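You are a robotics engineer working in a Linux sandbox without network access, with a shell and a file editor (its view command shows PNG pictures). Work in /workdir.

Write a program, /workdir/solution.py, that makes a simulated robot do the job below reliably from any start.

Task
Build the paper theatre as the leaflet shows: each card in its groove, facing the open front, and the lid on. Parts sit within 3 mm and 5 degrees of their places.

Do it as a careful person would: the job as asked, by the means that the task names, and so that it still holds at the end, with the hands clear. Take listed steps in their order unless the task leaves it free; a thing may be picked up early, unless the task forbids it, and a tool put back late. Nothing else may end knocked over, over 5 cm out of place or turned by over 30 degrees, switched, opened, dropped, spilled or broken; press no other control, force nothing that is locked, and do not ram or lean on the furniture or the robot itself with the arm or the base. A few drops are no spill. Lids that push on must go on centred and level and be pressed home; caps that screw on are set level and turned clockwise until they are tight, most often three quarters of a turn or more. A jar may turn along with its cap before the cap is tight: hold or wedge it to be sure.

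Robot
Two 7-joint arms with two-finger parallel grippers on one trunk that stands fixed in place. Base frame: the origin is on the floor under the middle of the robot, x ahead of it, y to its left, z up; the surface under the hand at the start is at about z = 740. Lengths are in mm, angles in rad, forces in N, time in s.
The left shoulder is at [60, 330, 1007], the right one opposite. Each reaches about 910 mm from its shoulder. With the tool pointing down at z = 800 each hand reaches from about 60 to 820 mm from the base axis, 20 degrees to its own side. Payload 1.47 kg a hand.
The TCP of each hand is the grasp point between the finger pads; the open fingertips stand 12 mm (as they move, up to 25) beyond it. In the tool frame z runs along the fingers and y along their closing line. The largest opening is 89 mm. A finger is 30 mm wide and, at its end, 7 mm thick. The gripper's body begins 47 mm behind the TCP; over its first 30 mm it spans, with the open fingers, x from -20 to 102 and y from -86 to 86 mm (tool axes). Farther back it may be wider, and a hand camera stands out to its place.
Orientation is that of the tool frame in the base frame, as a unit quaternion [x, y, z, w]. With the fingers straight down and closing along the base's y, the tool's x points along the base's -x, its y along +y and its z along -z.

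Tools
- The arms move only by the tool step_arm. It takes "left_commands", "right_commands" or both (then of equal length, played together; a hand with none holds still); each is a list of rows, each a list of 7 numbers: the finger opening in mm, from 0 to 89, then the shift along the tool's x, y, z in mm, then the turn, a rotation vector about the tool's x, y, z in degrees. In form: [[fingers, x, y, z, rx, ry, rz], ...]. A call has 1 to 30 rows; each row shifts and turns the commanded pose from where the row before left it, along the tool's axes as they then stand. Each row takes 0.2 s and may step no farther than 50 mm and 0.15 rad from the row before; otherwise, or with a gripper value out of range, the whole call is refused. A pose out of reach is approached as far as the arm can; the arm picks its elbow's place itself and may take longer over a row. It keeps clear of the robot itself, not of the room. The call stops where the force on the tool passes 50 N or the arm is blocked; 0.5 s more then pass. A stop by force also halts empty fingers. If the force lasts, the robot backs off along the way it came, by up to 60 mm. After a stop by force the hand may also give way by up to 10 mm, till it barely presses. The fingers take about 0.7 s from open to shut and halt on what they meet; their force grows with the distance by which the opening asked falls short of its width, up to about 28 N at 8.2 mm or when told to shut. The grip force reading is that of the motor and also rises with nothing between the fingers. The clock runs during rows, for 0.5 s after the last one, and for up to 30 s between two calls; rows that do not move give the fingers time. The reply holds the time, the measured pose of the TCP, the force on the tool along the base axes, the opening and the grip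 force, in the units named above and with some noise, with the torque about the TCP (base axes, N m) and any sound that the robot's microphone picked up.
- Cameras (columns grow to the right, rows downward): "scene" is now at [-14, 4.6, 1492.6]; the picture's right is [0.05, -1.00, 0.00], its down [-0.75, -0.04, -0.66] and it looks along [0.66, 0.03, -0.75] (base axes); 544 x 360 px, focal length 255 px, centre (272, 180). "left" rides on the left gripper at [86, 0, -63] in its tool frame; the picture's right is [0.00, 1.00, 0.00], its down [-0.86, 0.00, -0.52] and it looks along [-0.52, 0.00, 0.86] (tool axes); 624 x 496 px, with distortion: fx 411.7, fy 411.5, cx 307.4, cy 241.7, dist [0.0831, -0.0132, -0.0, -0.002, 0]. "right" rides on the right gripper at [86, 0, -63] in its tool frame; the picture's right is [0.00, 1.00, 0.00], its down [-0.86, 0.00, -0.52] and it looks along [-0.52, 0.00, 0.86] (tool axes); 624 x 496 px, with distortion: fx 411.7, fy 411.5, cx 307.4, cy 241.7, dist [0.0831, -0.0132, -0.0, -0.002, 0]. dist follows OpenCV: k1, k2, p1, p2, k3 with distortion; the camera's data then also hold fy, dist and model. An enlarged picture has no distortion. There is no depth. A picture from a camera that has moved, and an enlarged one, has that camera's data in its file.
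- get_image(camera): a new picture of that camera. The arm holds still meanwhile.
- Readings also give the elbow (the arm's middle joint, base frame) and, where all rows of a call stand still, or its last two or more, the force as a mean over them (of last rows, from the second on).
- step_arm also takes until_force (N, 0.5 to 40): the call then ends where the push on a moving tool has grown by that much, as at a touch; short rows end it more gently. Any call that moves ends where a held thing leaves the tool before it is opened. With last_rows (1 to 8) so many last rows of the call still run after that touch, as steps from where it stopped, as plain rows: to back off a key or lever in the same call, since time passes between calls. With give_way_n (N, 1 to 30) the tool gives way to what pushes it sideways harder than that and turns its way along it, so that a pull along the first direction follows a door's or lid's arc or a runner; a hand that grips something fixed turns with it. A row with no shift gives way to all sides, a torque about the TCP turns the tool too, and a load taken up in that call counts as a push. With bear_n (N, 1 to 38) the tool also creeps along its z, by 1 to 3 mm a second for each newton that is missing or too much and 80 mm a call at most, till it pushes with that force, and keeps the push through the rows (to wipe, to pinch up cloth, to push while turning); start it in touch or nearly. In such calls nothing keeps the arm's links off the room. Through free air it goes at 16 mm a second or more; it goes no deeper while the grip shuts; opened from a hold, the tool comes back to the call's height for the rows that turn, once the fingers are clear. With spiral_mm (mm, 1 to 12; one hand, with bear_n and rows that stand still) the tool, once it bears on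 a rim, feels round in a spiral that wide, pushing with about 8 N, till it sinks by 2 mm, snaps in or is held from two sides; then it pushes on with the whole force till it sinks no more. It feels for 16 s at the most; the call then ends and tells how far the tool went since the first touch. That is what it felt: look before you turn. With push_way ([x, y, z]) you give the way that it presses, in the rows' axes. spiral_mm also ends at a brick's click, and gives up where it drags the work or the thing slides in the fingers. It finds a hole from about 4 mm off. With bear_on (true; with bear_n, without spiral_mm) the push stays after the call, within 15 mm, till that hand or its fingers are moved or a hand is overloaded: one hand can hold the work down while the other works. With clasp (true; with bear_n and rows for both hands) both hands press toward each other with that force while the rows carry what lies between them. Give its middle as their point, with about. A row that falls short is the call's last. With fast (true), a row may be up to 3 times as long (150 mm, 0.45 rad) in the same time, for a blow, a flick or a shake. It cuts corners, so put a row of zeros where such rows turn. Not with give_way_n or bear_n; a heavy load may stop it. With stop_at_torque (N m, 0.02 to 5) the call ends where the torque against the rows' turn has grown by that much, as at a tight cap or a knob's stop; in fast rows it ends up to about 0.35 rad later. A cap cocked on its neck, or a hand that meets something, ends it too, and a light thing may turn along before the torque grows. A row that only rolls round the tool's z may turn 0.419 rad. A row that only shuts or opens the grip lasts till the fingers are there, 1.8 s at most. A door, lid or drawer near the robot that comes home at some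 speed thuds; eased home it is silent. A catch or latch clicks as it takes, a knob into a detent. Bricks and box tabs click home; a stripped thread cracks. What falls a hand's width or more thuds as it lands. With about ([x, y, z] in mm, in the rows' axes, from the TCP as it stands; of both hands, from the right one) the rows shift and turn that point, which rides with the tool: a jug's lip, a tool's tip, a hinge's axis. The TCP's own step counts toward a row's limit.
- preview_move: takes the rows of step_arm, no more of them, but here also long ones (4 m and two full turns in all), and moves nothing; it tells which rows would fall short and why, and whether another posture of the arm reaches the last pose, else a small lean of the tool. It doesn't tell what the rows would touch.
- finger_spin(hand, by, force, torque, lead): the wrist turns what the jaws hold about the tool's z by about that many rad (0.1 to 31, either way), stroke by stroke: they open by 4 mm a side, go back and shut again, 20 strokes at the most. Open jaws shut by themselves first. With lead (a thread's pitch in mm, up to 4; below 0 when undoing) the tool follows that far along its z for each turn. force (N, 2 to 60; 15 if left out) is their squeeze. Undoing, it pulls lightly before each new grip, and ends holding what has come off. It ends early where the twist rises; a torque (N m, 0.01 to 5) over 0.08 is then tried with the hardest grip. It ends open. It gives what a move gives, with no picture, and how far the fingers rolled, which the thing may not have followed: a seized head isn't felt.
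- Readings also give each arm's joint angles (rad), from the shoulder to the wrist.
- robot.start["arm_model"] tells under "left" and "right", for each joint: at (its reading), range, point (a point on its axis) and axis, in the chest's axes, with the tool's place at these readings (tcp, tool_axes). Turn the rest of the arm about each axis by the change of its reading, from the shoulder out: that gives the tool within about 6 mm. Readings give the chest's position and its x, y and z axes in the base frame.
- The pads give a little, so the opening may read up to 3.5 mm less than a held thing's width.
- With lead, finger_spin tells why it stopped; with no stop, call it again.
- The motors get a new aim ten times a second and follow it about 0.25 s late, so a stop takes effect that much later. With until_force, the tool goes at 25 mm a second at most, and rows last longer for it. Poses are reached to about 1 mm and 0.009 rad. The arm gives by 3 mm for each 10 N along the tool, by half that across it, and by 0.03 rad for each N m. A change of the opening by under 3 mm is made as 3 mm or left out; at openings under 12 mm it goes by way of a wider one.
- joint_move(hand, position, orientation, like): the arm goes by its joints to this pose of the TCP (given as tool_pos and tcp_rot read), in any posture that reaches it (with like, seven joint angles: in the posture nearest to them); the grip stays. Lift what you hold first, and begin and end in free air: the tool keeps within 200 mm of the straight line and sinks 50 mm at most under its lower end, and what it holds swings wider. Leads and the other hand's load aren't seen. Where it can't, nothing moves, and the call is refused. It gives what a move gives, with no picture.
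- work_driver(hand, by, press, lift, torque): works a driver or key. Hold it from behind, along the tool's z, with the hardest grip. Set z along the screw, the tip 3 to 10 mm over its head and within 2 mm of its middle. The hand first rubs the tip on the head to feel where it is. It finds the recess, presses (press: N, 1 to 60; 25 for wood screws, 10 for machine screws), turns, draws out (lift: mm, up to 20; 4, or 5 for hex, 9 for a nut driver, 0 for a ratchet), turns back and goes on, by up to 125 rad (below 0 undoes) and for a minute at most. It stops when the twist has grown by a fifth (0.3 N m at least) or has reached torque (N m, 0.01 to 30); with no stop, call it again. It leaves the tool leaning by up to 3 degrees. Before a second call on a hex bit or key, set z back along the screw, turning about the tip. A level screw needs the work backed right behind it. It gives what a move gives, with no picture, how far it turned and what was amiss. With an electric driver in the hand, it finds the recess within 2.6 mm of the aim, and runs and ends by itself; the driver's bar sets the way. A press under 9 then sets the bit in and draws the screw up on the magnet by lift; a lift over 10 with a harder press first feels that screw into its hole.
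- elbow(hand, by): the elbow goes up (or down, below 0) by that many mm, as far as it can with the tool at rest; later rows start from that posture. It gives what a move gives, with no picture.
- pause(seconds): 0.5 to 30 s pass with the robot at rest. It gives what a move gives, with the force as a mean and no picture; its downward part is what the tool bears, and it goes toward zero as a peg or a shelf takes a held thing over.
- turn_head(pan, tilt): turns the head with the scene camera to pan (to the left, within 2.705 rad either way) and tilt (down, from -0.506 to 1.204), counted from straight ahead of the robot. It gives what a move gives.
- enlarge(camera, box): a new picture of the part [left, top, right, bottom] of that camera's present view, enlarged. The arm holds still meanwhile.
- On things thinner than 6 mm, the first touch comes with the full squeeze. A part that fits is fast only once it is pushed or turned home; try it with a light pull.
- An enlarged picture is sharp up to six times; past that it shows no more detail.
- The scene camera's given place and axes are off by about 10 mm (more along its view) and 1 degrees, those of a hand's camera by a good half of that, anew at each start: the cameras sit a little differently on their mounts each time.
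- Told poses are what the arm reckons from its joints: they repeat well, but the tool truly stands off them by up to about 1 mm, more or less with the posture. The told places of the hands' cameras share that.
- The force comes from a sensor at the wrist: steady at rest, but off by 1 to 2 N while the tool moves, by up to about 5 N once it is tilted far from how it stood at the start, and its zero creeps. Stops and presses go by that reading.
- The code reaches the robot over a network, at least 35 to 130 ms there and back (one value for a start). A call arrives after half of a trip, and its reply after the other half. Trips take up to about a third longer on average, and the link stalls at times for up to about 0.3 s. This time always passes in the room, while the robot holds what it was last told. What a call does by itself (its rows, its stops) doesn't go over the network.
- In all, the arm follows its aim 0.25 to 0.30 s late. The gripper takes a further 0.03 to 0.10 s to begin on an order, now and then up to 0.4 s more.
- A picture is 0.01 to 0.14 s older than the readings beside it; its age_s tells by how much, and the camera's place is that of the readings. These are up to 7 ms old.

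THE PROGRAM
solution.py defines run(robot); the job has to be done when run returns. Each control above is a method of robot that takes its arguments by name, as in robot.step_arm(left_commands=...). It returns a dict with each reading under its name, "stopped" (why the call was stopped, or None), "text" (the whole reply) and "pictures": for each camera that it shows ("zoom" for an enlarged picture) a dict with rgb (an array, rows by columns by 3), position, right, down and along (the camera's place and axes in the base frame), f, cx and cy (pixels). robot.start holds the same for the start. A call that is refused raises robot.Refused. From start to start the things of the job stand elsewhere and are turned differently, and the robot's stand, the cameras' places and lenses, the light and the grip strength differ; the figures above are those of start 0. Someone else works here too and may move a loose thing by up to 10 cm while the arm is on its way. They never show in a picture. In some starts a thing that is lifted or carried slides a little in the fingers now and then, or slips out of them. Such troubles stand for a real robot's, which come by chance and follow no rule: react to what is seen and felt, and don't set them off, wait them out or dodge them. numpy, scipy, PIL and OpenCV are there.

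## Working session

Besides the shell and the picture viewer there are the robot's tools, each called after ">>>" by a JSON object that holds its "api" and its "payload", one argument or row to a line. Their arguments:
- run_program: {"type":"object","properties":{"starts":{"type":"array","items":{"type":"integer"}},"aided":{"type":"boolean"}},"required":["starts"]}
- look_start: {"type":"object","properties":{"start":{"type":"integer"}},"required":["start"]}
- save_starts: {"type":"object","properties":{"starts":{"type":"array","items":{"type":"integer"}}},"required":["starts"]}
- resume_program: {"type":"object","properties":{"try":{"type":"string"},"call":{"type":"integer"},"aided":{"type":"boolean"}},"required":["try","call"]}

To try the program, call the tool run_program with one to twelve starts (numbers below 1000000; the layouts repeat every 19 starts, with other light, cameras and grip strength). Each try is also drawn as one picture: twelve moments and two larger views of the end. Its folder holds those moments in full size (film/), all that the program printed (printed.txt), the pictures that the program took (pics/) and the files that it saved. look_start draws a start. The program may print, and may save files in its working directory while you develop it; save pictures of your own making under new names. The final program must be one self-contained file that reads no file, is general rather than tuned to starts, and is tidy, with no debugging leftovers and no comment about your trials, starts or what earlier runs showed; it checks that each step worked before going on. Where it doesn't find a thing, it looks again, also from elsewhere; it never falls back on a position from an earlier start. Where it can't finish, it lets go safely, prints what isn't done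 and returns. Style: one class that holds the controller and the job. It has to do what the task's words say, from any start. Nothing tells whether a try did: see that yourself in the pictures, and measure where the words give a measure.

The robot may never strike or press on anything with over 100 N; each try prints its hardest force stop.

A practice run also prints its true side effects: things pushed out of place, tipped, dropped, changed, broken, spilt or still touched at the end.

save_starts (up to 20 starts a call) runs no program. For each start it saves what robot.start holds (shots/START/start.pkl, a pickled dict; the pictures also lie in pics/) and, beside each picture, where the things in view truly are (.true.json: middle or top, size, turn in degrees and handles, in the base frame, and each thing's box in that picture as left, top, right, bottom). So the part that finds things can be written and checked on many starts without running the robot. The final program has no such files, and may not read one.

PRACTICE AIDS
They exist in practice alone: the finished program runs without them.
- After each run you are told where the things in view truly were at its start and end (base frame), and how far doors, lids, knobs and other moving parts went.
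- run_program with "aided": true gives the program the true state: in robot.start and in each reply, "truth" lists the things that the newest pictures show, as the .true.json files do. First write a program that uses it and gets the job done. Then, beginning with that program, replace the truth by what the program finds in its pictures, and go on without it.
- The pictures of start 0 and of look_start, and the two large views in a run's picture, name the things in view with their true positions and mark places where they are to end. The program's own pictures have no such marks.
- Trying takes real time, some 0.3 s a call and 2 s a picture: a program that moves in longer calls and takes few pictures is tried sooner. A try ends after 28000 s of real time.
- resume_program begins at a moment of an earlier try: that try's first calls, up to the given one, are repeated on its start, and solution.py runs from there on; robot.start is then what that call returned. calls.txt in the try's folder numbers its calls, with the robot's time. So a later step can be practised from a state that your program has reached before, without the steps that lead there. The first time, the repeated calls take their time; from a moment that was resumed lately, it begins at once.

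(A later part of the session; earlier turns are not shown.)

```bash
cd /workdir/dev; cat p6_recover.py
```

```text
    # ------------------------------------------------- finding a fallen card

    def things(self, fallen):
        """What stands on the table beside a fallen part, each with its pose."""
        things = [(name, pose) for name, pose in self.place.items() if name != fallen]
        for board, stands in STANDS.items():
            things += [(name, self.place[board] @ frame((x, y, BOARD + CARD[2])))
                       for name, (x, y) in stands.items() if name in self.waiting and name != fallen]
        return things

    def note_places(self):
        """Notes where the lid and the two boards with their stands are."""
        self.place["lid"] = next(self.sightings("lid"))
        for board, stands in STANDS.items():
            name, (x, y) = next(iter(stands.items()))
            self.place[board] = levelled(next(self.sightings("standing " + name))) @ frame((-x, -y, 0))

    def check_places(self):
        """Looks from the head whether the loose things are still where they were."""
        self.park_hands()
        for name, pose in self.place.items():
            view = self.zoom(pose[:3, 3], 640)
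            sure, seen = self.locate(view, name, pose, 120, 45, STANDING)
            if sure > 0.6 and (apart(pose, seen) > (6, 3)).any():
                self.place[name] = levelled(seen, pose[2, 3])

    def zones(self):
        """Places to search: where a part was last, and then all over the table."""
        zones = [np.array([x, y, TABLE]) for x in (380, 650) for y in (-300, -30, 240, 510)]
        return [self.last_seen, *sorted(zones, key=lambda zone: norm(zone - self.last_seen))]

    def look_around(self, point, rolls):
        """Pictures of a place from several sides."""
        hand = self.nearer_hand(frame(point))
        line = (point - self.arm[hand]["shoulder"])[:2]
        point = [*(point[:2] + line * max(330 / norm(line) - 1, 0)), TABLE + 260]
        self.opening[hand] = OPEN
        return [self.hover(hand, point, heading(line) + 180 + roll, back=60) for roll in rolls]

    def distance_field(self, views, name, grid):
        """How far each point lies outside the space that has a card's colour in all views."""
        gaps, cap = [], 20.0
        for view in views:
            local = carry(inv(self.eye(view)), grid)
            pixels = project(view, local)
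            inside = ((pixels > 0) & (pixels < np.array(view["image"].shape[1::-1]) - 1)).all(-1)
            gaps.append(np.where(inside, sample(colour_distance(view, name), pixels) * local[..., 2], np.nan))
        gaps = np.array(gaps)
        near = ((gaps < cap).sum(0) >= 2) & (grid[..., 2] > TABLE - 1)
        for view, gap in zip(views, gaps):
            shown = self.unhidden(view, self.eye(view), grid[near], self.things(name))
            gap[near] = np.where(shown | (gap[near] < 0), gap[near], np.nan)
        field = np.clip(np.nan_to_num(gaps, nan=-cap).max(0), -cap, cap)
        return np.where(near, np.where(np.isfinite(gaps).sum(0) >= 2, field, cap / 2), cap)

    def coloured_share(self, views, name, pose):
        """How much of a card's border, where it should be in sight, has the card's colour."""
        points, hits = carry(pose, card_ring(4, 10)), []
        for view in views:
            eye = self.eye(view)
            shown = points[self.unhidden(view, eye, points, self.things(name))]
            if len(shown):
                hits += list(sample(colour_distance(view, name), project(view, carry(inv(eye), shown))) < 0.005)
        return sum(hits) / max(len(hits), 50)

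    def search_views(self, views, name, middle, span):
        """How surely, and in what pose, a card lies in any way within span of a place."""
        step = span / 45.0
        low = np.array([*(middle[:2] - span), TABLE + 1 - step])
        grid = low + step * np.stack(np.mgrid[:91, :91, :int(230 / step)], -1)
        field = self.distance_field(views, name, grid)
        seeds, guesses = grid[np.abs(field) < step / 2], []
        for pose in fit_outline(field, low, step, seeds) if len(seeds) > 20 else ():
            if len(guesses) < 5 and all(norm(pose[:3, 3] - other[:3, 3]) > 8 for other in guesses):
                guesses.append(pose)
        if norm((self.place["case"][:3, 3] - middle)[:2]) < span:
            guesses += [self.place["case"] @ self.seat(other) for other in self.waiting]
        best = 0.0, None
        for pose in guesses:
            (pose,), (share,), _ = self.fit(views, [(name, pose, FALLEN)], reaches=(10, 7, 5, 3, 2),
                                            screens=self.things(name))
            best = max(best, (share * self.coloured_share(views, name, pose), pose), key=lambda result: result[0])
        return best

    def find_fallen(self, name):
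        """Searches for a card; gives its pose, but for which edge is its top and which face its front."""
        for zone in self.zones():
            views = self.look_around(zone, (-120, 0, 120))
            sure, card = self.search_views(views, name, zone, 220)
            if sure > 0.2 and (sure < 0.75 or norm((card[:3, 3] - zone)[:2]) > 110):
                views += self.look_around(card[:3, 3], (150, 60, -60, -150))
                sure, card = self.search_views(views, name, card[:3, 3], 140)
            if sure > 0.5:
                break
        else:
            raise LookupError(f"the {name} card was not found")
        loose = [(thing, pose, STANDING / 2) for thing, pose in self.place.items()]
        cards = [(name, card)] + [thing for thing in self.things(name) if thing[0] in ORDER]
        poses, shares, _ = self.fit(views, loose, reaches=(12, 8, 5, 3, 2), screens=cards)
        self.note("refined", shares, [inv(a[1]) @ b for a, b in zip(loose, poses)])
        self.place.update({thing[0]: pose for thing, pose, share in zip(loose, poses, shares) if share > 0.45})
        self.last_seen = card[:3, 3]
        return card if card[2, 1] > 0 else card @ frame(turn=(0, 0, 180))

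    # ---------------------------------------------- picking a fallen card up

    def relief(self, fallen):
        """Heights of the table, of the things on it, of the robot and of the walls about it."""
        big, small = (self.place[board][:3, 3] for board in STANDS)
        back = max(big[0], small[0])
        walls = [((back + 190, small[1] + 20, 0), (1200, big[1], 1500)), ((back + 330, -900, 0), (1200, 900, 1500)),
                 ((0, -900, 0), (1200, small[1] - 320, 1500))]
        return relief_of([(pose, self.models[name]["boxes"]) for name, pose in self.things(fallen)]
                         + [(np.eye(4), BODY + walls), (self.table, [((0, -1200, -30), (1200, 1200, 0))])])

    def grasps(self, relief, card):
        """Holds on a lying or leaning card that keep the hand clear of everything, as (hand, hold), the best first."""
        poses = card @ np.array([hold.pose for hold in self.card_holds])
        openings = np.array([hold.opening for hold in self.card_holds])
        needed = np.array([-1.0 if hold.scoop else 1.5 for hold in self.card_holds])
        steepest = np.array([1.0 if not hold.scoop else 0.76 if hold.depth >= DEEP else 0.7 for hold in self.card_holds])
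        room = np.full(len(poses), -np.inf)
        for opening in set(openings):
            chosen = (openings == opening) & (-poses[:, 2, 2] > 0.4) & (-poses[:, 2, 2] <= steepest)
            room[chosen] = 4
            for back in (0, 15, 35):
                way = poses[chosen] @ frame((0, 0, -back))
                room[chosen] = np.minimum(room[chosen], headroom(relief, way, *hand_outline(opening)))
                chosen &= room > needed
        found = []
        for hand in SIDE:
            fits = (room > needed) & self.can_reach(hand, poses) & self.can_reach(hand, poses @ frame((0, 0, -35)))
            costs = norm(poses[:, :3, 3] - self.arm[hand]["shoulder"], axis=1) / 30 + 30 * poses[:, 2, 2] - 3 * room
            found += [(costs[i] + self.card_holds[i].cost, hand, i) for i in np.flatnonzero(fits)]
        return [(hand, self.card_holds[i]) for _, hand, i in sorted(found)]

    def untried(self, pose):
        return all(norm((pose - other)[:3, 3]) > 15 for other in self.tried)

    def best_grasp(self, relief, card):
        """The best new hold that an arm can get to, as (hand, hold), or None."""
        grasps = [(hand, hold) for hand, hold in self.grasps(relief, card) if self.untried(card @ hold.pose)]
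        for hand, hold in grasps[:4] + grasps[4::len(grasps) // 10 + 1]:
            pose = card @ hold.pose
            if self.way_is_open(hand, *self.way_to(hand, pose @ frame((0, 0, -30))), pose):
                return hand, hold
        return None

    def draw_near(self, hand, name, card, pose):
        """Stops short of a pose by a card and looks again; gives the card's pose, or None if it is gone."""
        self.park(OTHER[hand])
        self.travel(hand, pose @ frame((0, 0, -30)))
        (card,), (share,), _ = self.fit([self.look(hand)], [(name, card, FALLEN / 4)],
                                        reaches=(14, 8, 5, 3), screens=self.things(name))
        return card if share > 0.35 else None

    def stand_up(self, hand, card, hold, inward):
        """Swings a card whose edge lies on a fingertip up about its far edge, and slides the finger down behind it."""
        start, length = self.aim[hand], hold.scoop
        slope, height = np.arcsin(card[:3, 1] @ inward), length - PINCH - 2
        shifts = [length * ((np.cos(slope) - np.cos(swing)) * inward + (np.sin(swing) - np.sin(slope)) * UP)
                  + 9 * (swing - slope) * inward
                  for swing in np.linspace(slope, np.arcsin(height / (length - hold.depth)), 12)]
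        last = shifted(start, shifts[-1][2] * UP + (length * np.cos(slope) - 0.25 * height) * inward)
        tip = carry(last, (0, -np.sign(last[2, 1]) * hold.opening / 2, FINGERTIP))
        steep = turned(last, np.cross(UP, inward) * (70 + np.degrees(np.arcsin(start[2, 2]))), tip)
        self.move(hand, *[shifted(start, shift) for shift in shifts], last, self.leaned(hand, steep, about=tip), step=4)

    def pick_up(self, name, card, hand, hold):
        """Takes a fallen card by a hold and lifts it clear; tells whether the hand has it."""
        self.opening[hand] = hold.opening
        card = self.draw_near(hand, name, card, card @ hold.pose)
        if card is None:
            return False
        grasp = card @ hold.pose
        inward = grasp[:3, 2] * (1, 1, 0) / norm(grasp[:2, 2]) if hold.scoop else np.zeros(3)
        self.tried.append(grasp)
        self.move(hand, shifted(grasp @ frame((0, 0, -30)), -3 * inward))
        self.move(hand, shifted(grasp @ frame((0, 0, 2.5 if hold.scoop else 0)), -3 * inward), step=2.5, until=3)
        short = self.tool(hand)[2, 3] - grasp[2, 3]
        self.note("short", short)
        if short < 0.4 * hold.depth + 1:
            self.move(hand, shifted(grasp, UP * short + 3 * inward), step=2.5)
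            if hold.scoop and hold.depth < DEEP:
                self.stand_up(hand, card, hold, inward)
            self.note("raised", hand)
            self.grip(hand, 0.0)
        if self.holds(hand) and self.state[hand + "_finger_gap"] < (12 if hold.scoop else 4):
            self.move(hand, self.leaned(hand, shifted(self.aim[hand], 70 * UP + 14 * inward)), step=3)
        if not self.holds(hand) or self.state[hand + "_finger_gap"] > 2.3:
            self.let_go(hand)
            return False
        high = shifted(self.aim[hand], UP * (TABLE + 280 - self.aim[hand][2, 3]))
        return self.move(hand, self.leaned(hand, high), step=15)

    # ------------------------------------ sliding a card to where it is taken

    def measure_table(self, name):
        """Finds the table's front edge, and the places along it where a hand gets under a card."""
        points = []
        for hand in SIDE:
            self.opening[hand] = OPEN
            view = self.hover(hand, (400, 130 * SIDE[hand], TABLE + 260), 180)
            grid = np.stack(np.meshgrid(np.arange(140, 380.0), np.arange(0, 260, 10) * SIDE[hand], TABLE), -1)[:, :, 0]
            light = sample(tone(view, "light"), project(view, carry(inv(self.eye(view)), grid)))
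            for row, shades in zip(grid, light):
                rise = np.argmax(shades > np.mean(np.percentile(shades, (3, 80))))
                if rise > 5 and self.unhidden(view, self.eye(view), row[[rise - 5, rise + 5]], []).all():
                    points.append(row[rise])
        points = np.reshape(points, (-1, 3))
        if len(points) < 12:
            raise RuntimeError("the table's edge was not found")
        slope, middle = siegelslopes(points[:, 0], points[:, 1])
        self.table = upright((middle, 0, TABLE), -np.degrees(np.arctan(slope)))
        self.park_hands()
        relief = self.relief(name)
        tried = [settled(relief, carry(self.table, (18, y, 0)), 90) for y in (-100, -50, 0, 50, 100, 550)]
        self.edge_places = np.array([card[1, 3] for card in tried if self.best_grasp(relief, card)] + [600])

    def slides(self, relief, name, card):
        """Yields the shifts that a card can make without climbing, each with the spots that it may be pressed on.

        Such a spot is the middle of the solid sky, or lies on a card's border over level ground.
        """
        middle, yaw, ring = card[:3, 3], heading(card[:3, 0]), card_ring(0, 15)
        spots = carry(card, [(0, 0, 0), *card_ring(4, 5)])
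        ground = height_at(relief, spots)
        for turn in np.arange(0, 360, 22.5):
            moves = np.arange(0, 125, 6.0)[:, None] * upright(0, yaw + turn)[:3, 0]
            level = (spots[:, 2] - ground < 3) & (np.abs(height_at(relief, spots + moves[:, None]) - ground) < 1.5)
            level[:, 0] = name == "sky"
            level = np.logical_and.accumulate(level)
            on_table = carry(inv(self.table), middle + moves)
            reach = norm((middle + moves - self.arm[self.nearer_hand(card)]["shoulder"])[:, :2], axis=1)
            free = level.any(1) & (on_table[:, 0] > 12) & (on_table[:, 1] < 630) & (reach < max(reach[0], 800))
            under = height_at(relief, carry(card, ring) + moves[:, None])
            for i in range(1, np.argmin([*free[1:], False]) + 1):
                if (steps := under[i] > under[i - 1] + 3.5).any():
                    before = settled(relief, middle + moves[i - 2], yaw) if i > 2 else card
                    if (under[i] > carry(before, ring)[:, 2] + 2)[steps].any():
                        break
                if i > 1:
                    yield moves[i], spots[level[i]]

    def press(self, relief, card, shift, spots):
        """A hand and the poses in which its shut fingertips slide a card by one of the spots, or None."""
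        tip = np.array([(x, y, fingertip(0)) for x in (-15, 15) for y in (-6.5, 6.5)])
        along = np.abs(card[:3, [0, 2]].T @ shift) / norm(shift)
        local = np.abs(carry(inv(card), spots))[:, [0, 2]] > CARD[[0, 2]] - 5
        order = np.argsort((spots - card[:3, 3]) @ shift / norm(shift) + 150 * local @ along)
        for spot, roll in product(spots[order], (0, 180, 90, 270, 45, 135, 225, 315)):
            for hand in (self.nearer_hand(card), OTHER[self.nearer_hand(card)]):
                with suppress(RuntimeError):
                    ends = [self.leaned(hand, pointing_down(spot + end + UP * FINGERTIP, heading(shift) + roll))
                            for end in (0, shift)]
                    pose = min(ends, key=lambda end: -end[2, 2])
                    corners = carry(pose, tip)
                    lowest = corners[corners[:, 2] < corners[:, 2].min() + 1].mean(0)
                    poses = np.array([shifted(pose, spot + UP + part * shift - lowest) for part in np.linspace(0, 1, 12)])
                    if (pose[2, 2] < -0.82 and self.untried(poses[0])
                            and (headroom(relief, poses, *hand_outline(0)) > -1).all()
                            and self.can_reach(hand, shifted(poses, pose[:3, 2] * -8)).all()):
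                        return hand, poses[0], poses[-1]
        return None

    def plan_route(self, relief, name, card, visited):
        """The ends of a few slides that lead to a new place in and around which the card can be taken."""
        yaw, cell = heading(card[:3, 0]), 9.0

        def cell_of(place):
            return round(place[0] / cell), round(place[1] / cell)

        @cache
        def can_take(x, y):
            pose = settled(relief, cell * np.array([x, y, 0]), yaw)
            rim = carry(pose, card_ring(0, 9))
            return ((rim[:, 2] - height_at(relief, rim) > 5).sum() > 2
                    and (rim[:, 2].max() > TABLE + 4 or np.abs(self.edge_places - cell * y).min() < 30)
                    and len(self.grasps(relief, pose)) > 1)

        queue, seen = [(0.0, 0, [], None)], set(map(cell_of, visited))
        best, budget = (0, []), 6000
        while queue and budget > 0 and best[0] < 5:
            _, _, route, slide = heappop(queue)
            budget -= 10 if best[0] else 1
            if len(route) == 1 and not self.press(relief, card, *slide):
                continue
            pose = settled(relief, route[-1], yaw) if route else card
            x, y = cell_of(pose[:3, 3])
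            if route and can_take(x, y):
                around = sum(can_take(x + i, y + j) for i, j in ((0, 0), (1, 0), (-1, 0), (0, 1), (0, -1)))
                best = max(best, (around, route), key=lambda result: result[0])
            for shift, spots in self.slides(relief, name, pose):
                end = pose[:3, 3] + shift
                if cell_of(end) not in seen:
                    seen.add(cell_of(end))
                    rest = np.hypot(end[0] - self.table[0, 3], np.abs(self.edge_places - end[1]).min()) / 90
                    cost = len(route) + norm(shift) / 1000 + (rest if height_at(relief, end) <= TABLE else 0)
                    heappush(queue, (cost, len(seen), [*route, end], (shift, spots)))
        return best[1]

    def next_stroke(self, relief, name, card, route):
        """The stroke that brings a card farthest along a route, which loses the stages passed; or None."""
        slides = list(self.slides(relief, name, card))
        for stage in reversed(range(len(route))):
            way = (route[stage] - card[:3, 3])[:2]
            for shift, spots in sorted(slides, key=lambda slide: norm(slide[0][:2] - way))[:3]:
                if norm(shift[:2] - way) < min(0.4 * norm(way), 20) and (stroke := self.press(relief, card, shift, spots)):
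                    del route[:stage]
                    return stroke
        return None

    def drag(self, name, card, hand, first, last):
        """Presses on a card with the shut fingertips and slides it slowly over the ground."""
        self.opening[hand] = 0.0
        seen = self.draw_near(hand, name, card, first)
        if seen is not None and norm((seen - card)[:2, 3]) < 4:
            self.tried.append(first)
            self.move(hand, shifted(first, UP * 6))
            touched = not self.move(hand, shifted(first, UP * -5), step=1.5, until=3)
            off = self.tool(hand)[2, 3] - first[2, 3]
            self.note("touched", touched, off)
            if touched and abs(off) < 4:
                self.move(hand, *[shifted(pose, UP * (off - 2.2)) for pose in (first, last)], step=2.5)
                self.note("dragged", self.state[hand + "_wrist_force"])
                self.last_seen = card[:3, 3] + (last - first)[:3, 3]
            self.move(hand, self.aim[hand] @ frame((0, 0, -25)), step=5)
        self.opening[hand] = OPEN

    def recover_card(self, name):
        """Takes up a card that has fallen or stuck; gives the hand that has it."""
        self.check_places()
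        self.tried, visited, route = [], [], []
        for _ in range(50):
            card = self.find_fallen(name)
            visited.append(card[:3, 3])
            grasp = self.best_grasp(self.relief(name), card)
            self.note("grasp", grasp)
            if grasp:
                if self.pick_up(name, card, *grasp):
                    return grasp[0]
                continue
            if self.edge_places is None:
                self.measure_table(name)
            relief = self.relief(name)
            stroke = self.next_stroke(relief, name, card, route)
            if not stroke:
                route = self.plan_route(relief, name, card, visited)
                stroke = self.next_stroke(relief, name, card, route)
            if stroke:
                self.drag(name, card, *stroke)
            elif self.tried:
                self.tried, visited = [], []
            else:
                break
        raise LookupError(f"the {name} card could not be taken up")

    # ------------------------------------------ turning a card the right way

    def meeting_pose(self, hand, flip=180):
        """Where a hand holds a card in the air for the head to see and the other hand to take."""
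        middle = frame((430, 0, TABLE + 240), (-45 * SIDE[hand], 0, 0))
        return middle @ pointing_down(UP * 55, 90 * SIDE[hand] + flip)

    def show(self, hand, name, held, pose):
        """Holds a card before the head; gives the picture and the card's pose in the hand."""
        self.travel(hand, pose)
        if not self.holds(hand):
            raise RuntimeError(f"the {name} card slipped out of the fingers")
        card = self.tool(hand) @ held
        view = self.zoom(card[:3, 3], 330)
        sure, card = self.locate(view, name, card, 60, 90, PINCHED, axes=card[:3, [2, 0, 1]])
        if sure < 0.5:
            raise RuntimeError(f"the {name} card was not made out in the hand")
        return view, inv(self.tool(hand)) @ card

    def read_faces(self, hand, name):
        """Looks at both faces of a held card; gives its pose in the hand with top and front right."""
        colour, having, lacking = MARKS[name]
        held, readings = inv(edge_hold(0, 0)), []
        for flip in (0, 180):
            view, held = self.show(hand, name, held, self.meeting_pose(hand, flip))
            for turn in ((0, 0, 0), (180, 0, 0), (0, 180, 0), (0, 0, 180)):
                local = inv(self.eye(view)) @ self.tool(hand) @ held @ frame(turn=turn)
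                if local[:3, 1] @ local[:3, 3] > 0:
                    shades = [sample(tone(view, colour), project(view, carry(local, np.insert(marks, 1, 0, 1)))).mean()
                              for marks in (having, lacking)]
                    readings.append((shades[0] - shades[1], turn))
        self.note("faces", name, readings)
        return held @ frame(turn=max(readings)[1])

    def hand_over(self, hand, name, held, edge):
        """The other hand takes a held card by the middle of an edge; gives the card's pose in it."""
        taker = OTHER[hand]
        holds = [edge_hold(edge, flip) for flip in (0, 180)]
        hold = min(holds, key=lambda hold: (self.meeting_pose(taker) @ inv(held @ hold))[2, 2])
        _, held = self.show(hand, name, held, self.meeting_pose(taker) @ inv(held @ hold))
        grasp = self.tool(hand) @ held @ hold
        self.opening[taker] = 30.0
        self.move(taker, grasp @ frame((0, 0, -120)), grasp @ frame((0, 0, -40)))
        if not (self.move(taker, grasp, step=5, until=4) and self.grip(taker, 0.0) > 0.5):
            self.let_go(taker)
            raise RuntimeError(f"the {name} card was not handed over")
        self.note("both", self.state["left_wrist_force"], self.state["right_wrist_force"])
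        self.grip(hand, 30.0)
        self.move(hand, self.aim[hand] @ frame((0, 0, -90)))
        self.park(hand)
        return inv(hold)

    def regain_card(self, name):
        """Gets a card, held askew or fallen, well by its top edge; gives the hand and the card's pose in it."""
        hand = next(filter(self.holds, SIDE), None) or self.recover_card(name)
        held = self.read_faces(hand, name)
        for _ in range(4):
            tip, axis = carry(inv(held), (0, 0, FINGERTIP)), inv(held)[:3, 2]
            if abs(tip[0]) < 25 and 10 < CARD[2] - tip[2] < 30 and -axis[2] > 0.93:
                return hand, held
            outward = [card_edge(edge)[:3, 2] for edge in range(4)]
            edge = min((0, 1, 3), key=lambda edge: abs(outward[edge] @ axis) - 0.3 * (edge == 0))
            hand, held = OTHER[hand], self.hand_over(hand, name, held, edge)
        raise RuntimeError(f"the {name} card could not be turned upright")
```

```bash
cd /workdir/dev; for f in debug.py dbg2.py inj.py x14.py x15.py h.py sm.sh ed.py; do echo "#### $f"; cat $f; done; ls /workdir /workdir/tries 2>/dev/null | head -80
```

```text
#### debug.py


import pickle, traceback, time
_log = open('log.txt', 'w'); _views = []
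def _fmt(a):
    if isinstance(a, np.ndarray) and a.shape == (4, 4): return '<' + ' '.join(f'{v:.2f}' for v in np.r_[a[:3, 3], turn_of(a)]) + '>'
    if isinstance(a, (float, np.floating)): return f'{a:.2f}'
    if isinstance(a, (list, tuple, np.ndarray)): return '[' + ' '.join(_fmt(v) for v in a) + ']'
    if isinstance(a, dict): return f"view{a['id']}:{a['camera']}" if 'told' in a else '{' + ' '.join(f'{k}:{_fmt(v)}' for k, v in a.items()) + '}'
    return str(a)
def _note(self, *a):
    _log.write(f"{self.state['t']:.1f} #{self.robot.count} " + ' '.join(_fmt(v) for v in a) + '\n'); _log.flush()
Theatre.note = _note
_view = Theatre.view
def _v(self, camera, picture):
    v = _view(self, camera, picture); v['id'] = len(_views)
    _views.append(dict(hand=camera, pic={**picture, 'rgb': cv2.imencode('.png', picture['rgb'])[1]}, mount=dict(self.mount), place=dict(self.place),
                       st={k: x for k, x in self.state.items() if k not in ('pictures', 'truth', 'arm_model', 'text')}))
    return v
Theatre.view = _v
def _wrap(name, args):
    f = getattr(Theatre, name)
    def g(self, *a, **k):
        try: r = f(self, *a, **k)
        except RuntimeError as e:
            if not getattr(e, 'seen', 0): self.note('RAISED', name, e); e.seen = 1
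            raise
        self.note(name, *a[:args], '->', r); return r
    setattr(Theatre, name, g)
for _n, _k in dict(locate=2, grip=2, search_views=0, find_fallen=1, pick_up=0, read_faces=0, hand_over=0, measure_table=0, plan_route=0, next_stroke=0, draw_near=0, card_is_seated=1, **globals().get('TRACE', {})).items():
    if hasattr(Theatre, _n): _wrap(_n, _k)
class _Robot:
    def __init__(self, robot): self._r = robot; self.count = 0; self.start = robot.start; self.Refused = robot.Refused
    def __getattr__(self, name):
        f = getattr(self._r, name)
        def g(**k):
            r = f(**k); self.count += 1
            if r.get('stopped'): _log.write(f"   STOP #{self.count} {name}: {r['stopped'][:75]} F {r.get('left_wrist_force')} {r.get('right_wrist_force')} T {r.get('left_torque')} {r.get('right_torque')} gap {r.get('left_finger_gap')} {r.get('right_finger_gap')}\n")
            for key in r:
                if 'sound' in key and r[key]: _log.write(f"   SOUND #{self.count} {r[key]}\n")
            return r
        return g
_run = run
def run(robot):
    t0 = time.time()
    try: _run(_Robot(robot))
    except Exception:
        _log.write(traceback.format_exc()); print(traceback.format_exc().splitlines()[-1])
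    _log.write(f'real {time.time()-t0:.0f}\n'); _log.flush()
    pickle.dump(_views, open('views.pkl', 'wb'))
#### dbg2.py

_n0 = Theatre.note
def _n1(self, *a):
    if a[0] == 'grasp' and a[1]:
        h, x = a[1]; a = ('grasp', h, f'o{x.opening} d{x.depth} b{x.scoop}', x.pose)
    if a[0] == 'raised':
        self.look(a[1]); a = ('raised', [(th['name'], th['centre'], th['tilt']) for th in self.state.get('truth') or [] if 'card' in th['name'] and th['tilt'] > 3])
    _n0(self, *a)
Theatre.note = _n1
#### inj.py

def _inject(plan_fn):
    line_up, play = Theatre.line_up, Theatre.play
    def lu(self, hand, name, held, goal):
        if not hasattr(self, 'todo'):
            self.rng = np.random.default_rng(int(abs(self.robot.start['left_tool_pos'][0]) * 10)); self.todo = plan_fn(self.rng); self.note('PLAN', list(self.todo))
        if name in self.todo: self.todo.remove(name); self.armed = name
        return line_up(self, hand, name, held, goal)
    def pl(self, hand, rows, **o):
        name = getattr(self, 'armed', None)
        if not name: return play(self, hand, rows, **o)
        self.armed = None; n = len(rows) - 2; k = int(self.rng.integers(int(n * (LOW if name != "lid" else 0)), max(1, int(n * SHARE)) + 1))
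        rows = [list(r) for r in rows + self.still(hand, 3)]
        for r in rows[k:]: r[0] = 45.0 if name == 'lid' else 14.0
        play(self, hand, rows[:k + 3]); self.rest(1.0); play(self, hand, self.still(hand, 4))
        self.note('INJECT', name, f'{k}/{n}', self.tool(hand)[:3, 3]); return False
    Theatre.line_up, Theatre.play = lu, pl
_ff = Theatre.find_fallen
def _ff2(self, name):
    r = _ff(self, name); th = [t for t in self.state.get('truth') or [] if name in t['name']]
    if th: self.note('  true', th[0]['centre'], th[0]['yaw'], th[0]['tilt'], 'found', r[:3, 3], heading(r[:3, 0]), np.degrees(np.arccos(r[2, 1])))
    return r
Theatre.find_fallen = _ff2
#### x14.py
LOW, SHARE = 0.4, 1.0
_inject(lambda rng: [str(n) for n in rng.choice(ORDER, 2, replace=False)] + ['lid'])
#### x15.py

RUNS = {'038_start161': 'sky', '036_start140': 'cottage', '036_start141': 'mountain', '036_start144': 'mountain'}
def pick(robot):
    best = []
    for r in RUNS:
        for i, l in enumerate(pickle.load(open(f'/workdir/runs/{r}/views.pkl', 'rb'))):
            best.append((abs(l['st']['t'] - robot.start['t']) + sum(norm(np.subtract(l['st'][h + '_tool_pos'], robot.start[h + '_tool_pos'])) for h in SIDE), r, i))
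    _, r, i = min(best); t = resumed(robot, r, i); name = RUNS[r]
    t.waiting = ORDER[ORDER.index(name):]
    for n in ORDER[:ORDER.index(name)]: t.models["case"]["boxes"].append(carry(t.seat(n), [-CARD, CARD]))
    l = [x for x in open(f'/workdir/runs/{r}/log.txt') if ' find_fallen ' in x and '<' in x][-1]
    t.last_seen = np.array([float(x) for x in l[l.rindex('<') + 1:].split()[:3]]); t.note(r, i, name)
    return t, name
def _run(robot):
    t, name = pick(robot)
    hand = t.recover_card(name); t.note('HAS', t.read_faces(hand, name))
#### h.py

import glob
def resumed(robot, name, index):
    d = sorted(glob.glob(f'/workdir/runs/{name}*'))[-1]
    l = pickle.load(open(d + '/views.pkl', 'rb'))[index]
    st = dict(robot.start)
    if 'arm_model' not in st: st['arm_model'] = pickle.load(open('/workdir/shots/0/start.pkl', 'rb'))['arm_model']
    robot.start = st
    t = Theatre(robot); t.mount = dict(l['mount']); t.place = dict(l['place'])
    t.opening = {h: (0.0 if st[h + '_finger_gap'] < 4 else round(st[h + '_finger_gap'])) for h in SIDE}
    t.overview = t.look('scene')
    return t
def true(t, name):
    for th in t.state.get('truth', []) or []:
        if name in th['name']: return {k: th[k] for k in ('centre', 'yaw', 'tilt', 'foot_top_z') if k in th}
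def touch(t, h, x, y, yaw, op, force=3, tilt=(0, 0, 0), z=740, down=6):
    t.opening[h] = op
    tip = 25 - 0.0021 * (op - 15) ** 2
    def at(d): return turned(pointing_down((x, y, z + tip + d), yaw), tilt, (x, y, z + d))
    t.travel(h, at(12 + 0.3 * norm(tilt)))
    t.move(h, at(-down), step=1.5, until=3)
    if force: t.play(h, t.still(h, 5), bear_n=force)
    t.note('touch', op, t.tool(h), t.state[h + '_wrist_force']); t.track(h, t.tool(h))
def up(t, h, name=None):
    t.track(h, t.tool(h)); t.move(h, shifted(t.tool(h), UP * 60))
    if name: t.zoom(t.tool(h)[:3, 3] - UP * 80, 500); t.note(name, true(t, name))
def slide(t, h, shift, force, step=10, parts=2):
    for i in range(parts):
        o = {'bear_n': force} if force else {}
        t.play(h, t.rows(h, [shifted(t.aim[h], np.array(shift) / parts)], step), **o)
        t.aim[h] = shifted(t.aim[h], np.array(shift) / parts); t.track(h, t.aim[h])
        t.note('  slid', t.tool(h)[:3, 3], t.state[h + '_wrist_force'])
def scoop(t, h, near, yaw, L, flip, push, gap=40.0, t0=3.0, t1=20.0, over=0.2, floor=740.0, step=4, shots=()):
    """near: middle of the near edge; yaw: frame whose +y is the push direction."""
    t.opening[h] = gap
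    tip = 25 - 0.0021 * (gap - 15) ** 2
    E = upright((*near, floor), yaw)
    def at(y, z, tilt): return E @ frame((0, y, z), (tilt, 0, 0)) @ pointing_down((0, gap / 2, tip), 180 * flip)
    t.travel(h, at(-8, 12, t0))
    t.move(h, at(-8, -6, t0), step=1.5, until=3)
    t.play(h, t.still(h, 5), bear_n=1.5); t.track(h, t.tool(h))
    P = lambda: carry(inv(E) @ t.tool(h), (0, gap / 2 * (1 if flip else -1), tip))
    t.note('down', P(), t.state[h + '_wrist_force'])
    z0 = P()[2]
    t.play(h, t.rows(h, [at(push, P()[2], t0)], 3), bear_n=1.5); t.track(h, t.tool(h))
    t.note(' push', P(), t.state[h + '_wrist_force']); z0 = P()[2]
    y0 = P()[1]
    way = []
    for a in np.radians(np.arange(2, 41, 2)):
        way.append(at(y0 + L * (1 - np.cos(a)) + over * L * np.sin(a), z0 + L * np.sin(a), t0 + (t1 - t0) * min(a / 0.5, 1)))
    t.move(h, *way, step=step); t.note('arc', P(), t.state[h + '_wrist_force'])
    t.zoom(carry(E, (0, y0 + 45, 40)), 300); t.look(h)
    a = np.radians(90 - t1); y1 = y0 + L + over * L * 0.4
    t.move(h, at(y1 - (L - 20) * np.cos(a) - 10, z0 + (L - 20) * np.sin(a), t1), step=4); t.note('up', P(), t.state[h + '_wrist_force'])
    t.zoom(carry(E, (0, y0 + 45, 40)), 300); t.look(h)
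    t.grip(h, 0.0); t.note('shut', t.state[h + '_wrist_force'])
    t.move(h, shifted(t.tool(h), UP * 40), step=10)
    t.zoom(carry(E, (0, y0 + 45, 40)), 300); t.look(h)
def push(t, h, card, edge, length, radius=None, op=60.0, force=6, step=8, floor=740.0, pitch=2.0):
    """card: flat frame (x width, y toward top); edge: 0..3 quarter turns of the push direction from +x."""
    half = (60, 45)[edge % 2]; t.opening[h] = op; tip = 25 - 0.0021 * (op - 15) ** 2
    F = card @ frame(turn=(0, 0, 90 * edge))
    def moved(s): return F @ (frame((s, 0, 0)) if radius is None or s < 0 else frame((0, radius, 0), (0, 0, np.degrees(s / radius))) @ frame((0, -radius, 0)))
    holds = [frame((-half, 0, 0), (0, pitch, 0)) @ pointing_down((-15, 0, tip), f) for f in (0, 180)]
    hold = min(holds, key=lambda q: max(abs(t.split(h, moved(s) @ q)[1]) for s in (0, length)))
    start = moved(-7) @ hold
    t.travel(h, shifted(start, UP * 12)); t.move(h, shifted(start, UP * -6), step=1.5, until=3)
    t.play(h, t.still(h, 4), bear_n=force); t.track(h, t.tool(h)); dz = t.aim[h][2, 3] - start[2, 3]
    t.note('down', dz, t.state[h + '_wrist_force'])
    t.play(h, t.rows(h, [shifted(moved(s) @ hold, UP * dz) for s in np.linspace(0, length, int(length / step) + 1)], step + 4) + t.still(h), bear_n=force)
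    t.note('pushed', t.state[h + '_wrist_force'], inv(moved(length) @ hold) @ t.tool(h)); t.track(h, t.tool(h))
    t.move(h, t.aim[h] @ frame((0, 0, -3)), shifted(t.aim[h], UP * 120))
    t.look(h)
    return moved(length) @ frame(turn=(0, 0, -90 * edge))
def stock(t, start, name):
    import json
    tr = {}
    for c in ('scene', 'left', 'right'):
        for th in json.load(open(f'/workdir/shots/{start % 19}/pics/000_{c}.true.json'))['things']: tr[th['name'].replace(' card', '').replace('theatre ', '')] = th
    for b, names in STANDS.items():
        n = [n for n in names if n in tr][0]; t.place.setdefault(b, upright((*tr[n]['centre'][:2], TABLE), tr[n]['yaw']) @ frame((-names[n][0], -names[n][1], 0)))
    t.place.setdefault('lid', upright((*tr['lid']['centre'][:2], 758), tr['lid']['yaw']))
    t.waiting = ORDER[ORDER.index(name):]
    for n in ORDER[:ORDER.index(name)]: t.models["case"]["boxes"].append(carry(t.seat(n), [-CARD, CARD]))
#### sm.sh
#!/bin/bash
# summary of a batch: ./sm.sh 036
for d in /workdir/runs/$1_*; do python3 - $d <<'P'
import sys,re
L=open(sys.argv[1]+'/log.txt').read().splitlines(); out=sys.argv[1].split('/')[-1]+':'
for l in L:
    w=l.split()
    if len(w)<3: continue
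    if w[2]=='INJECT': out+=f'\n  {w[1]} {w[3]} {w[4]}:'
    elif w[2]=='find_fallen' and (not out.endswith(')')) and '<' in l: p=[float(x) for x in l[l.rindex('<')+1:].split()[:3]]; last=f' ({p[0]:.0f},{p[1]:.0f},{p[2]-740:.0f})'; out+=last if out[-1] in ':-.' else ''
    elif w[2]=='grasp' and w[3]!='None': out+=f' {w[3][0]}{w[5]}{"p" if w[6]=="b0" else "s"}'
    elif w[2]=='pick_up': out+='+' if w[-1]=='True' else '-'
    elif w[2]=='plan_route': out+=f' plan{l.count(chr(91))-1}'
    elif w[2]=='touched': out+=' D' if w[3]=='True' and abs(float(w[4]))<4 else ' d?'
    elif w[2]=='hand_over': out+=' H'
    elif w[2]=='card_is_seated' and out[-1] not in ':.' and w[-1]=='True': out+=' seated.'
    elif w[2]=='RAISED': out+=f' [{w[1]} '+' '.join(w[4:])+']'
    elif w[2:4]==['fallen','lid']: out+=f' lid?{w[4]},{w[5]}'
    elif w[2:4]==['lid','on']: out+=f' on:{w[4]}'
    elif 'Error' in l and 'raise' not in l: out+=' '+l
    elif 'limit' in l or ('STOP' in l and 'by as much' not in l and 'left the' not in l): out+=' !'+w[1]
print(out)
P
done
#### ed.py
def sub(f,a,b):
    s=open(f).read(); assert s.count(a)==1,(f,a,s.count(a)); open(f,'w').write(s.replace(a,b))
def between(f,a,b,new):
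    s=open(f).read(); i=s.index(a); j=s.index(b,i) if b else len(s); open(f,'w').write(s[:i]+new+s[j:])
/workdir:
__pycache__
dev
pics
runs
shots
solution.py
start0
```

```bash
cd /workdir/dev; ./sm.sh 051; for s in 182 186; do echo == $s; grep -n "locate.*case" /workdir/runs/051_start$s/log.txt | head -24 | cut -c1-150; done; awk 'length>120{print FILENAME": "FNR": "length}' p1_head.py p2_models.py p3_ctrl.py p4_vision.py p5_job.py p6_recover.py p7_main.py; python3 -m pyflakes --version; ls /workdir/runs/051_start182
```

```text
051_start156: on:0.95
051_start176: on:1.00
051_start177: on:0.02 lid?1.00,1.00 on:1.00
051_start178: on:1.00
051_start179: on:1.00
051_start180: on:1.00
051_start181: (684,-317,19) plan1 D D rd14s+ H H seated. on:1.00
051_start182: on:1.00
051_start183: on:1.00
051_start184: on:1.00
051_start185: on:1.00
051_start186: on:1.00
== 182
1:8.9 #9 locate view1:scene case -> [0.24 <527.56 244.46 747.50 2.75 -1.15 7.59>]
2:8.9 #9 locate view2:scene case -> [0.94 <563.16 65.00 737.10 -1.06 -0.09 -92.87>]
3:8.9 #9 locate view3:scene case -> [0.39 <452.43 -131.40 733.77 0.61 0.73 89.80>]
4:21.6 #11 locate view4:left case -> [0.96 <579.53 87.95 731.63 -0.04 -0.14 -93.58>]
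5:27.2 #13 locate view5:left case -> [0.93 <570.21 85.05 731.20 0.27 -0.16 -93.63>]
6:30.9 #15 locate view6:left case -> [0.92 <568.89 75.02 731.34 0.26 -0.05 -93.57>]
7:34.5 #17 locate view7:left case -> [0.98 <576.20 68.46 731.39 0.21 0.14 -93.56>]
8:41.4 #19 locate view8:scene case -> [0.97 <563.35 64.80 736.79 -1.14 -0.17 -92.95>]
11:63.5 #27 locate view10:left case -> [0.95 <522.92 54.93 740.43 0.08 -0.06 -92.81>]
12:69.2 #29 locate view11:left case -> [0.94 <523.38 54.97 739.85 0.10 -0.18 -92.86>]
13:73.0 #31 locate view12:left case -> [0.92 <523.44 55.59 740.21 0.27 -0.06 -92.92>]
14:76.6 #33 locate view13:left case -> [0.98 <523.26 55.27 740.15 0.09 -0.05 -92.89>]
15:87.4 #36 locate view14:right case -> [0.96 <521.89 53.31 735.15 0.07 0.17 -92.67>]
16:92.8 #38 locate view15:right case -> [0.92 <520.38 55.63 736.00 0.45 0.11 -92.73>]
17:96.2 #40 locate view16:right case -> [0.93 <521.10 57.22 736.19 0.21 -0.09 -92.65>]
18:99.5 #42 locate view17:right case -> [0.97 <524.01 57.69 736.45 0.14 -0.10 -92.64>]
19:106.0 #46 locate view18:scene case -> [0.27 <542.77 255.49 747.06 1.79 -0.05 6.01>]
20:106.0 #46 locate view19:scene case -> [0.87 <522.97 55.76 739.65 0.11 0.11 -92.74>]
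21:106.0 #46 locate view20:scene case -> [0.33 <471.26 -113.49 729.43 -1.75 0.02 88.86>]
22:115.9 #48 locate view21:left case -> [0.96 <523.45 55.49 740.13 0.17 -0.02 -92.78>]
23:120.6 #50 locate view22:left case -> [0.95 <523.13 55.41 739.79 0.14 -0.13 -92.86>]
24:123.8 #52 locate view23:left case -> [0.92 <523.15 55.21 739.97 0.25 -0.01 -92.86>]
25:127.1 #54 locate view24:left case -> [0.98 <522.99 54.99 739.89 -0.04 -0.01 -92.79>]
26:136.6 #58 locate view25:scene case -> [0.93 <522.79 55.42 739.91 -0.00 0.01 -92.85>]
== 186
1:8.4 #9 locate view1:scene case -> [0.38 <579.54 192.62 740.93 0.91 -0.07 4.57>]
2:8.4 #9 locate view2:scene case -> [0.95 <663.43 -6.27 712.64 0.33 1.28 68.58>]
3:8.4 #9 locate view3:scene case -> [0.97 <662.79 -6.24 713.16 0.37 1.35 68.51>]
4:21.2 #11 locate view4:right case -> [0.97 <664.13 7.69 736.48 0.79 -0.67 68.72>]
5:27.4 #13 locate view5:right case -> [0.89 <669.48 5.76 736.51 -0.17 -1.06 68.72>]
6:31.2 #15 locate view6:right case -> [0.95 <669.93 0.85 736.59 -0.95 -0.25 68.50>]
7:35.2 #17 locate view7:right case -> [0.99 <665.26 -2.85 736.23 -0.79 0.82 68.69>]
8:41.8 #19 locate view8:scene case -> [1.00 <663.93 -6.24 712.22 0.25 1.24 68.50>]
11:57.7 #27 locate view10:right case -> [0.99 <608.44 42.20 740.16 0.12 -0.07 64.30>]
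12:63.6 #29 locate view11:right case -> [0.94 <608.32 41.99 739.95 0.05 0.04 64.28>]
13:67.5 #31 locate view12:right case -> [0.96 <607.92 42.24 740.10 0.06 0.17 64.28>]
14:71.1 #33 locate view13:right case -> [1.00 <608.25 42.19 739.86 0.07 0.11 64.26>]
15:81.3 #36 locate view14:left case -> [1.00 <605.90 48.49 746.99 0.52 -0.30 64.06>]
16:87.2 #38 locate view15:left case -> [0.92 <600.61 42.96 746.99 0.64 0.33 64.07>]
17:90.9 #40 locate view16:left case -> [0.95 <603.17 35.50 747.41 0.19 0.68 64.10>]
18:94.7 #42 locate view17:left case -> [0.95 <610.19 33.66 746.88 -0.41 0.54 64.16>]
19:101.6 #46 locate view18:scene case -> [0.34 <604.62 204.37 743.73 -1.05 0.22 3.78>]
20:101.6 #46 locate view19:scene case -> [1.00 <608.19 42.01 740.13 0.01 0.09 64.26>]
21:101.6 #46 locate view20:scene case -> [0.35 <453.93 -214.59 736.15 0.34 -0.17 102.49>]
22:111.7 #48 locate view21:left case -> [0.99 <608.33 41.21 740.04 0.05 0.11 64.16>]
23:116.8 #50 locate view22:left case -> [0.93 <608.14 40.72 740.35 0.02 0.10 64.17>]
24:120.2 #52 locate view23:left case -> [0.96 <607.99 40.82 740.45 -0.02 0.30 64.24>]
25:123.5 #54 locate view24:left case -> [0.95 <608.19 41.08 739.86 0.02 0.19 64.22>]
26:129.9 #56 locate view25:scene case -> [1.00 <608.62 42.03 739.96 -0.02 0.05 64.26>]
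p5_job.py: 309: 121
p5_job.py: 312: 127
p5_job.py: 349: 126
p6_recover.py: 122: 121
p6_recover.py: 260: 122
p6_recover.py: 309: 123
calls.txt
film
film.png
log.txt
pics
printed.txt
solution.py
views.pkl
python3.13: No module named pyflakes
```

View /workdir/start0/pics/000_scene.png

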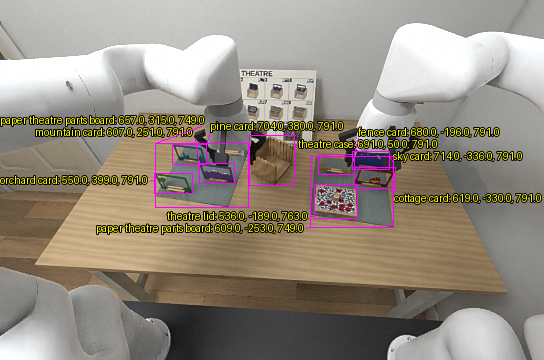

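```bash
cd /workdir/runs; for s in 182 186; do echo == $s; sed -n 8,11p 051_start$s/log.txt | cut -c1-260; sed -n 19,27p 051_start$s/calls.txt | cut -c1-220; cat 051_start$s/printed.txt; done; grep -l "left the" 0[3-5]*/log.txt | wc -l; ls -d 0[3-5]* | wc -l
```

```text
== 182
41.4 #19 locate view8:scene case -> [0.97 <563.35 64.80 736.79 -1.14 -0.17 -92.95>]
53.9 #23 grip left 0.00 -> 0.00
55.7 #24 grip left 34.00 -> 33.90
63.5 #27 locate view10:left case -> [0.95 <522.92 54.93 740.43 0.08 -0.06 -92.81>]
19 41.4 s enlarge
20 43.0 s get_image
21 49.3 s step_arm
22 52.1 s step_arm
23 53.9 s step_arm
24 55.7 s step_arm
25 57.3 s step_arm
26 63.5 s step_arm
27 63.5 s get_image
The theatre is built.
== 186
41.8 #19 locate view8:scene case -> [1.00 <663.93 -6.24 712.22 0.25 1.24 68.50>]
52.1 #23 grip right 0.00 -> 0.00
53.9 #24 grip right 34.00 -> 34.00
57.7 #27 locate view10:right case -> [0.99 <608.44 42.20 740.16 0.12 -0.07 64.30>]
19 41.8 s enlarge
20 43.0 s get_image
21 47.5 s step_arm
22 50.3 s step_arm
23 52.1 s step_arm
24 53.9 s step_arm
25 55.5 s step_arm
26 57.7 s step_arm
27 57.8 s get_image
The theatre is built.
7
60
```

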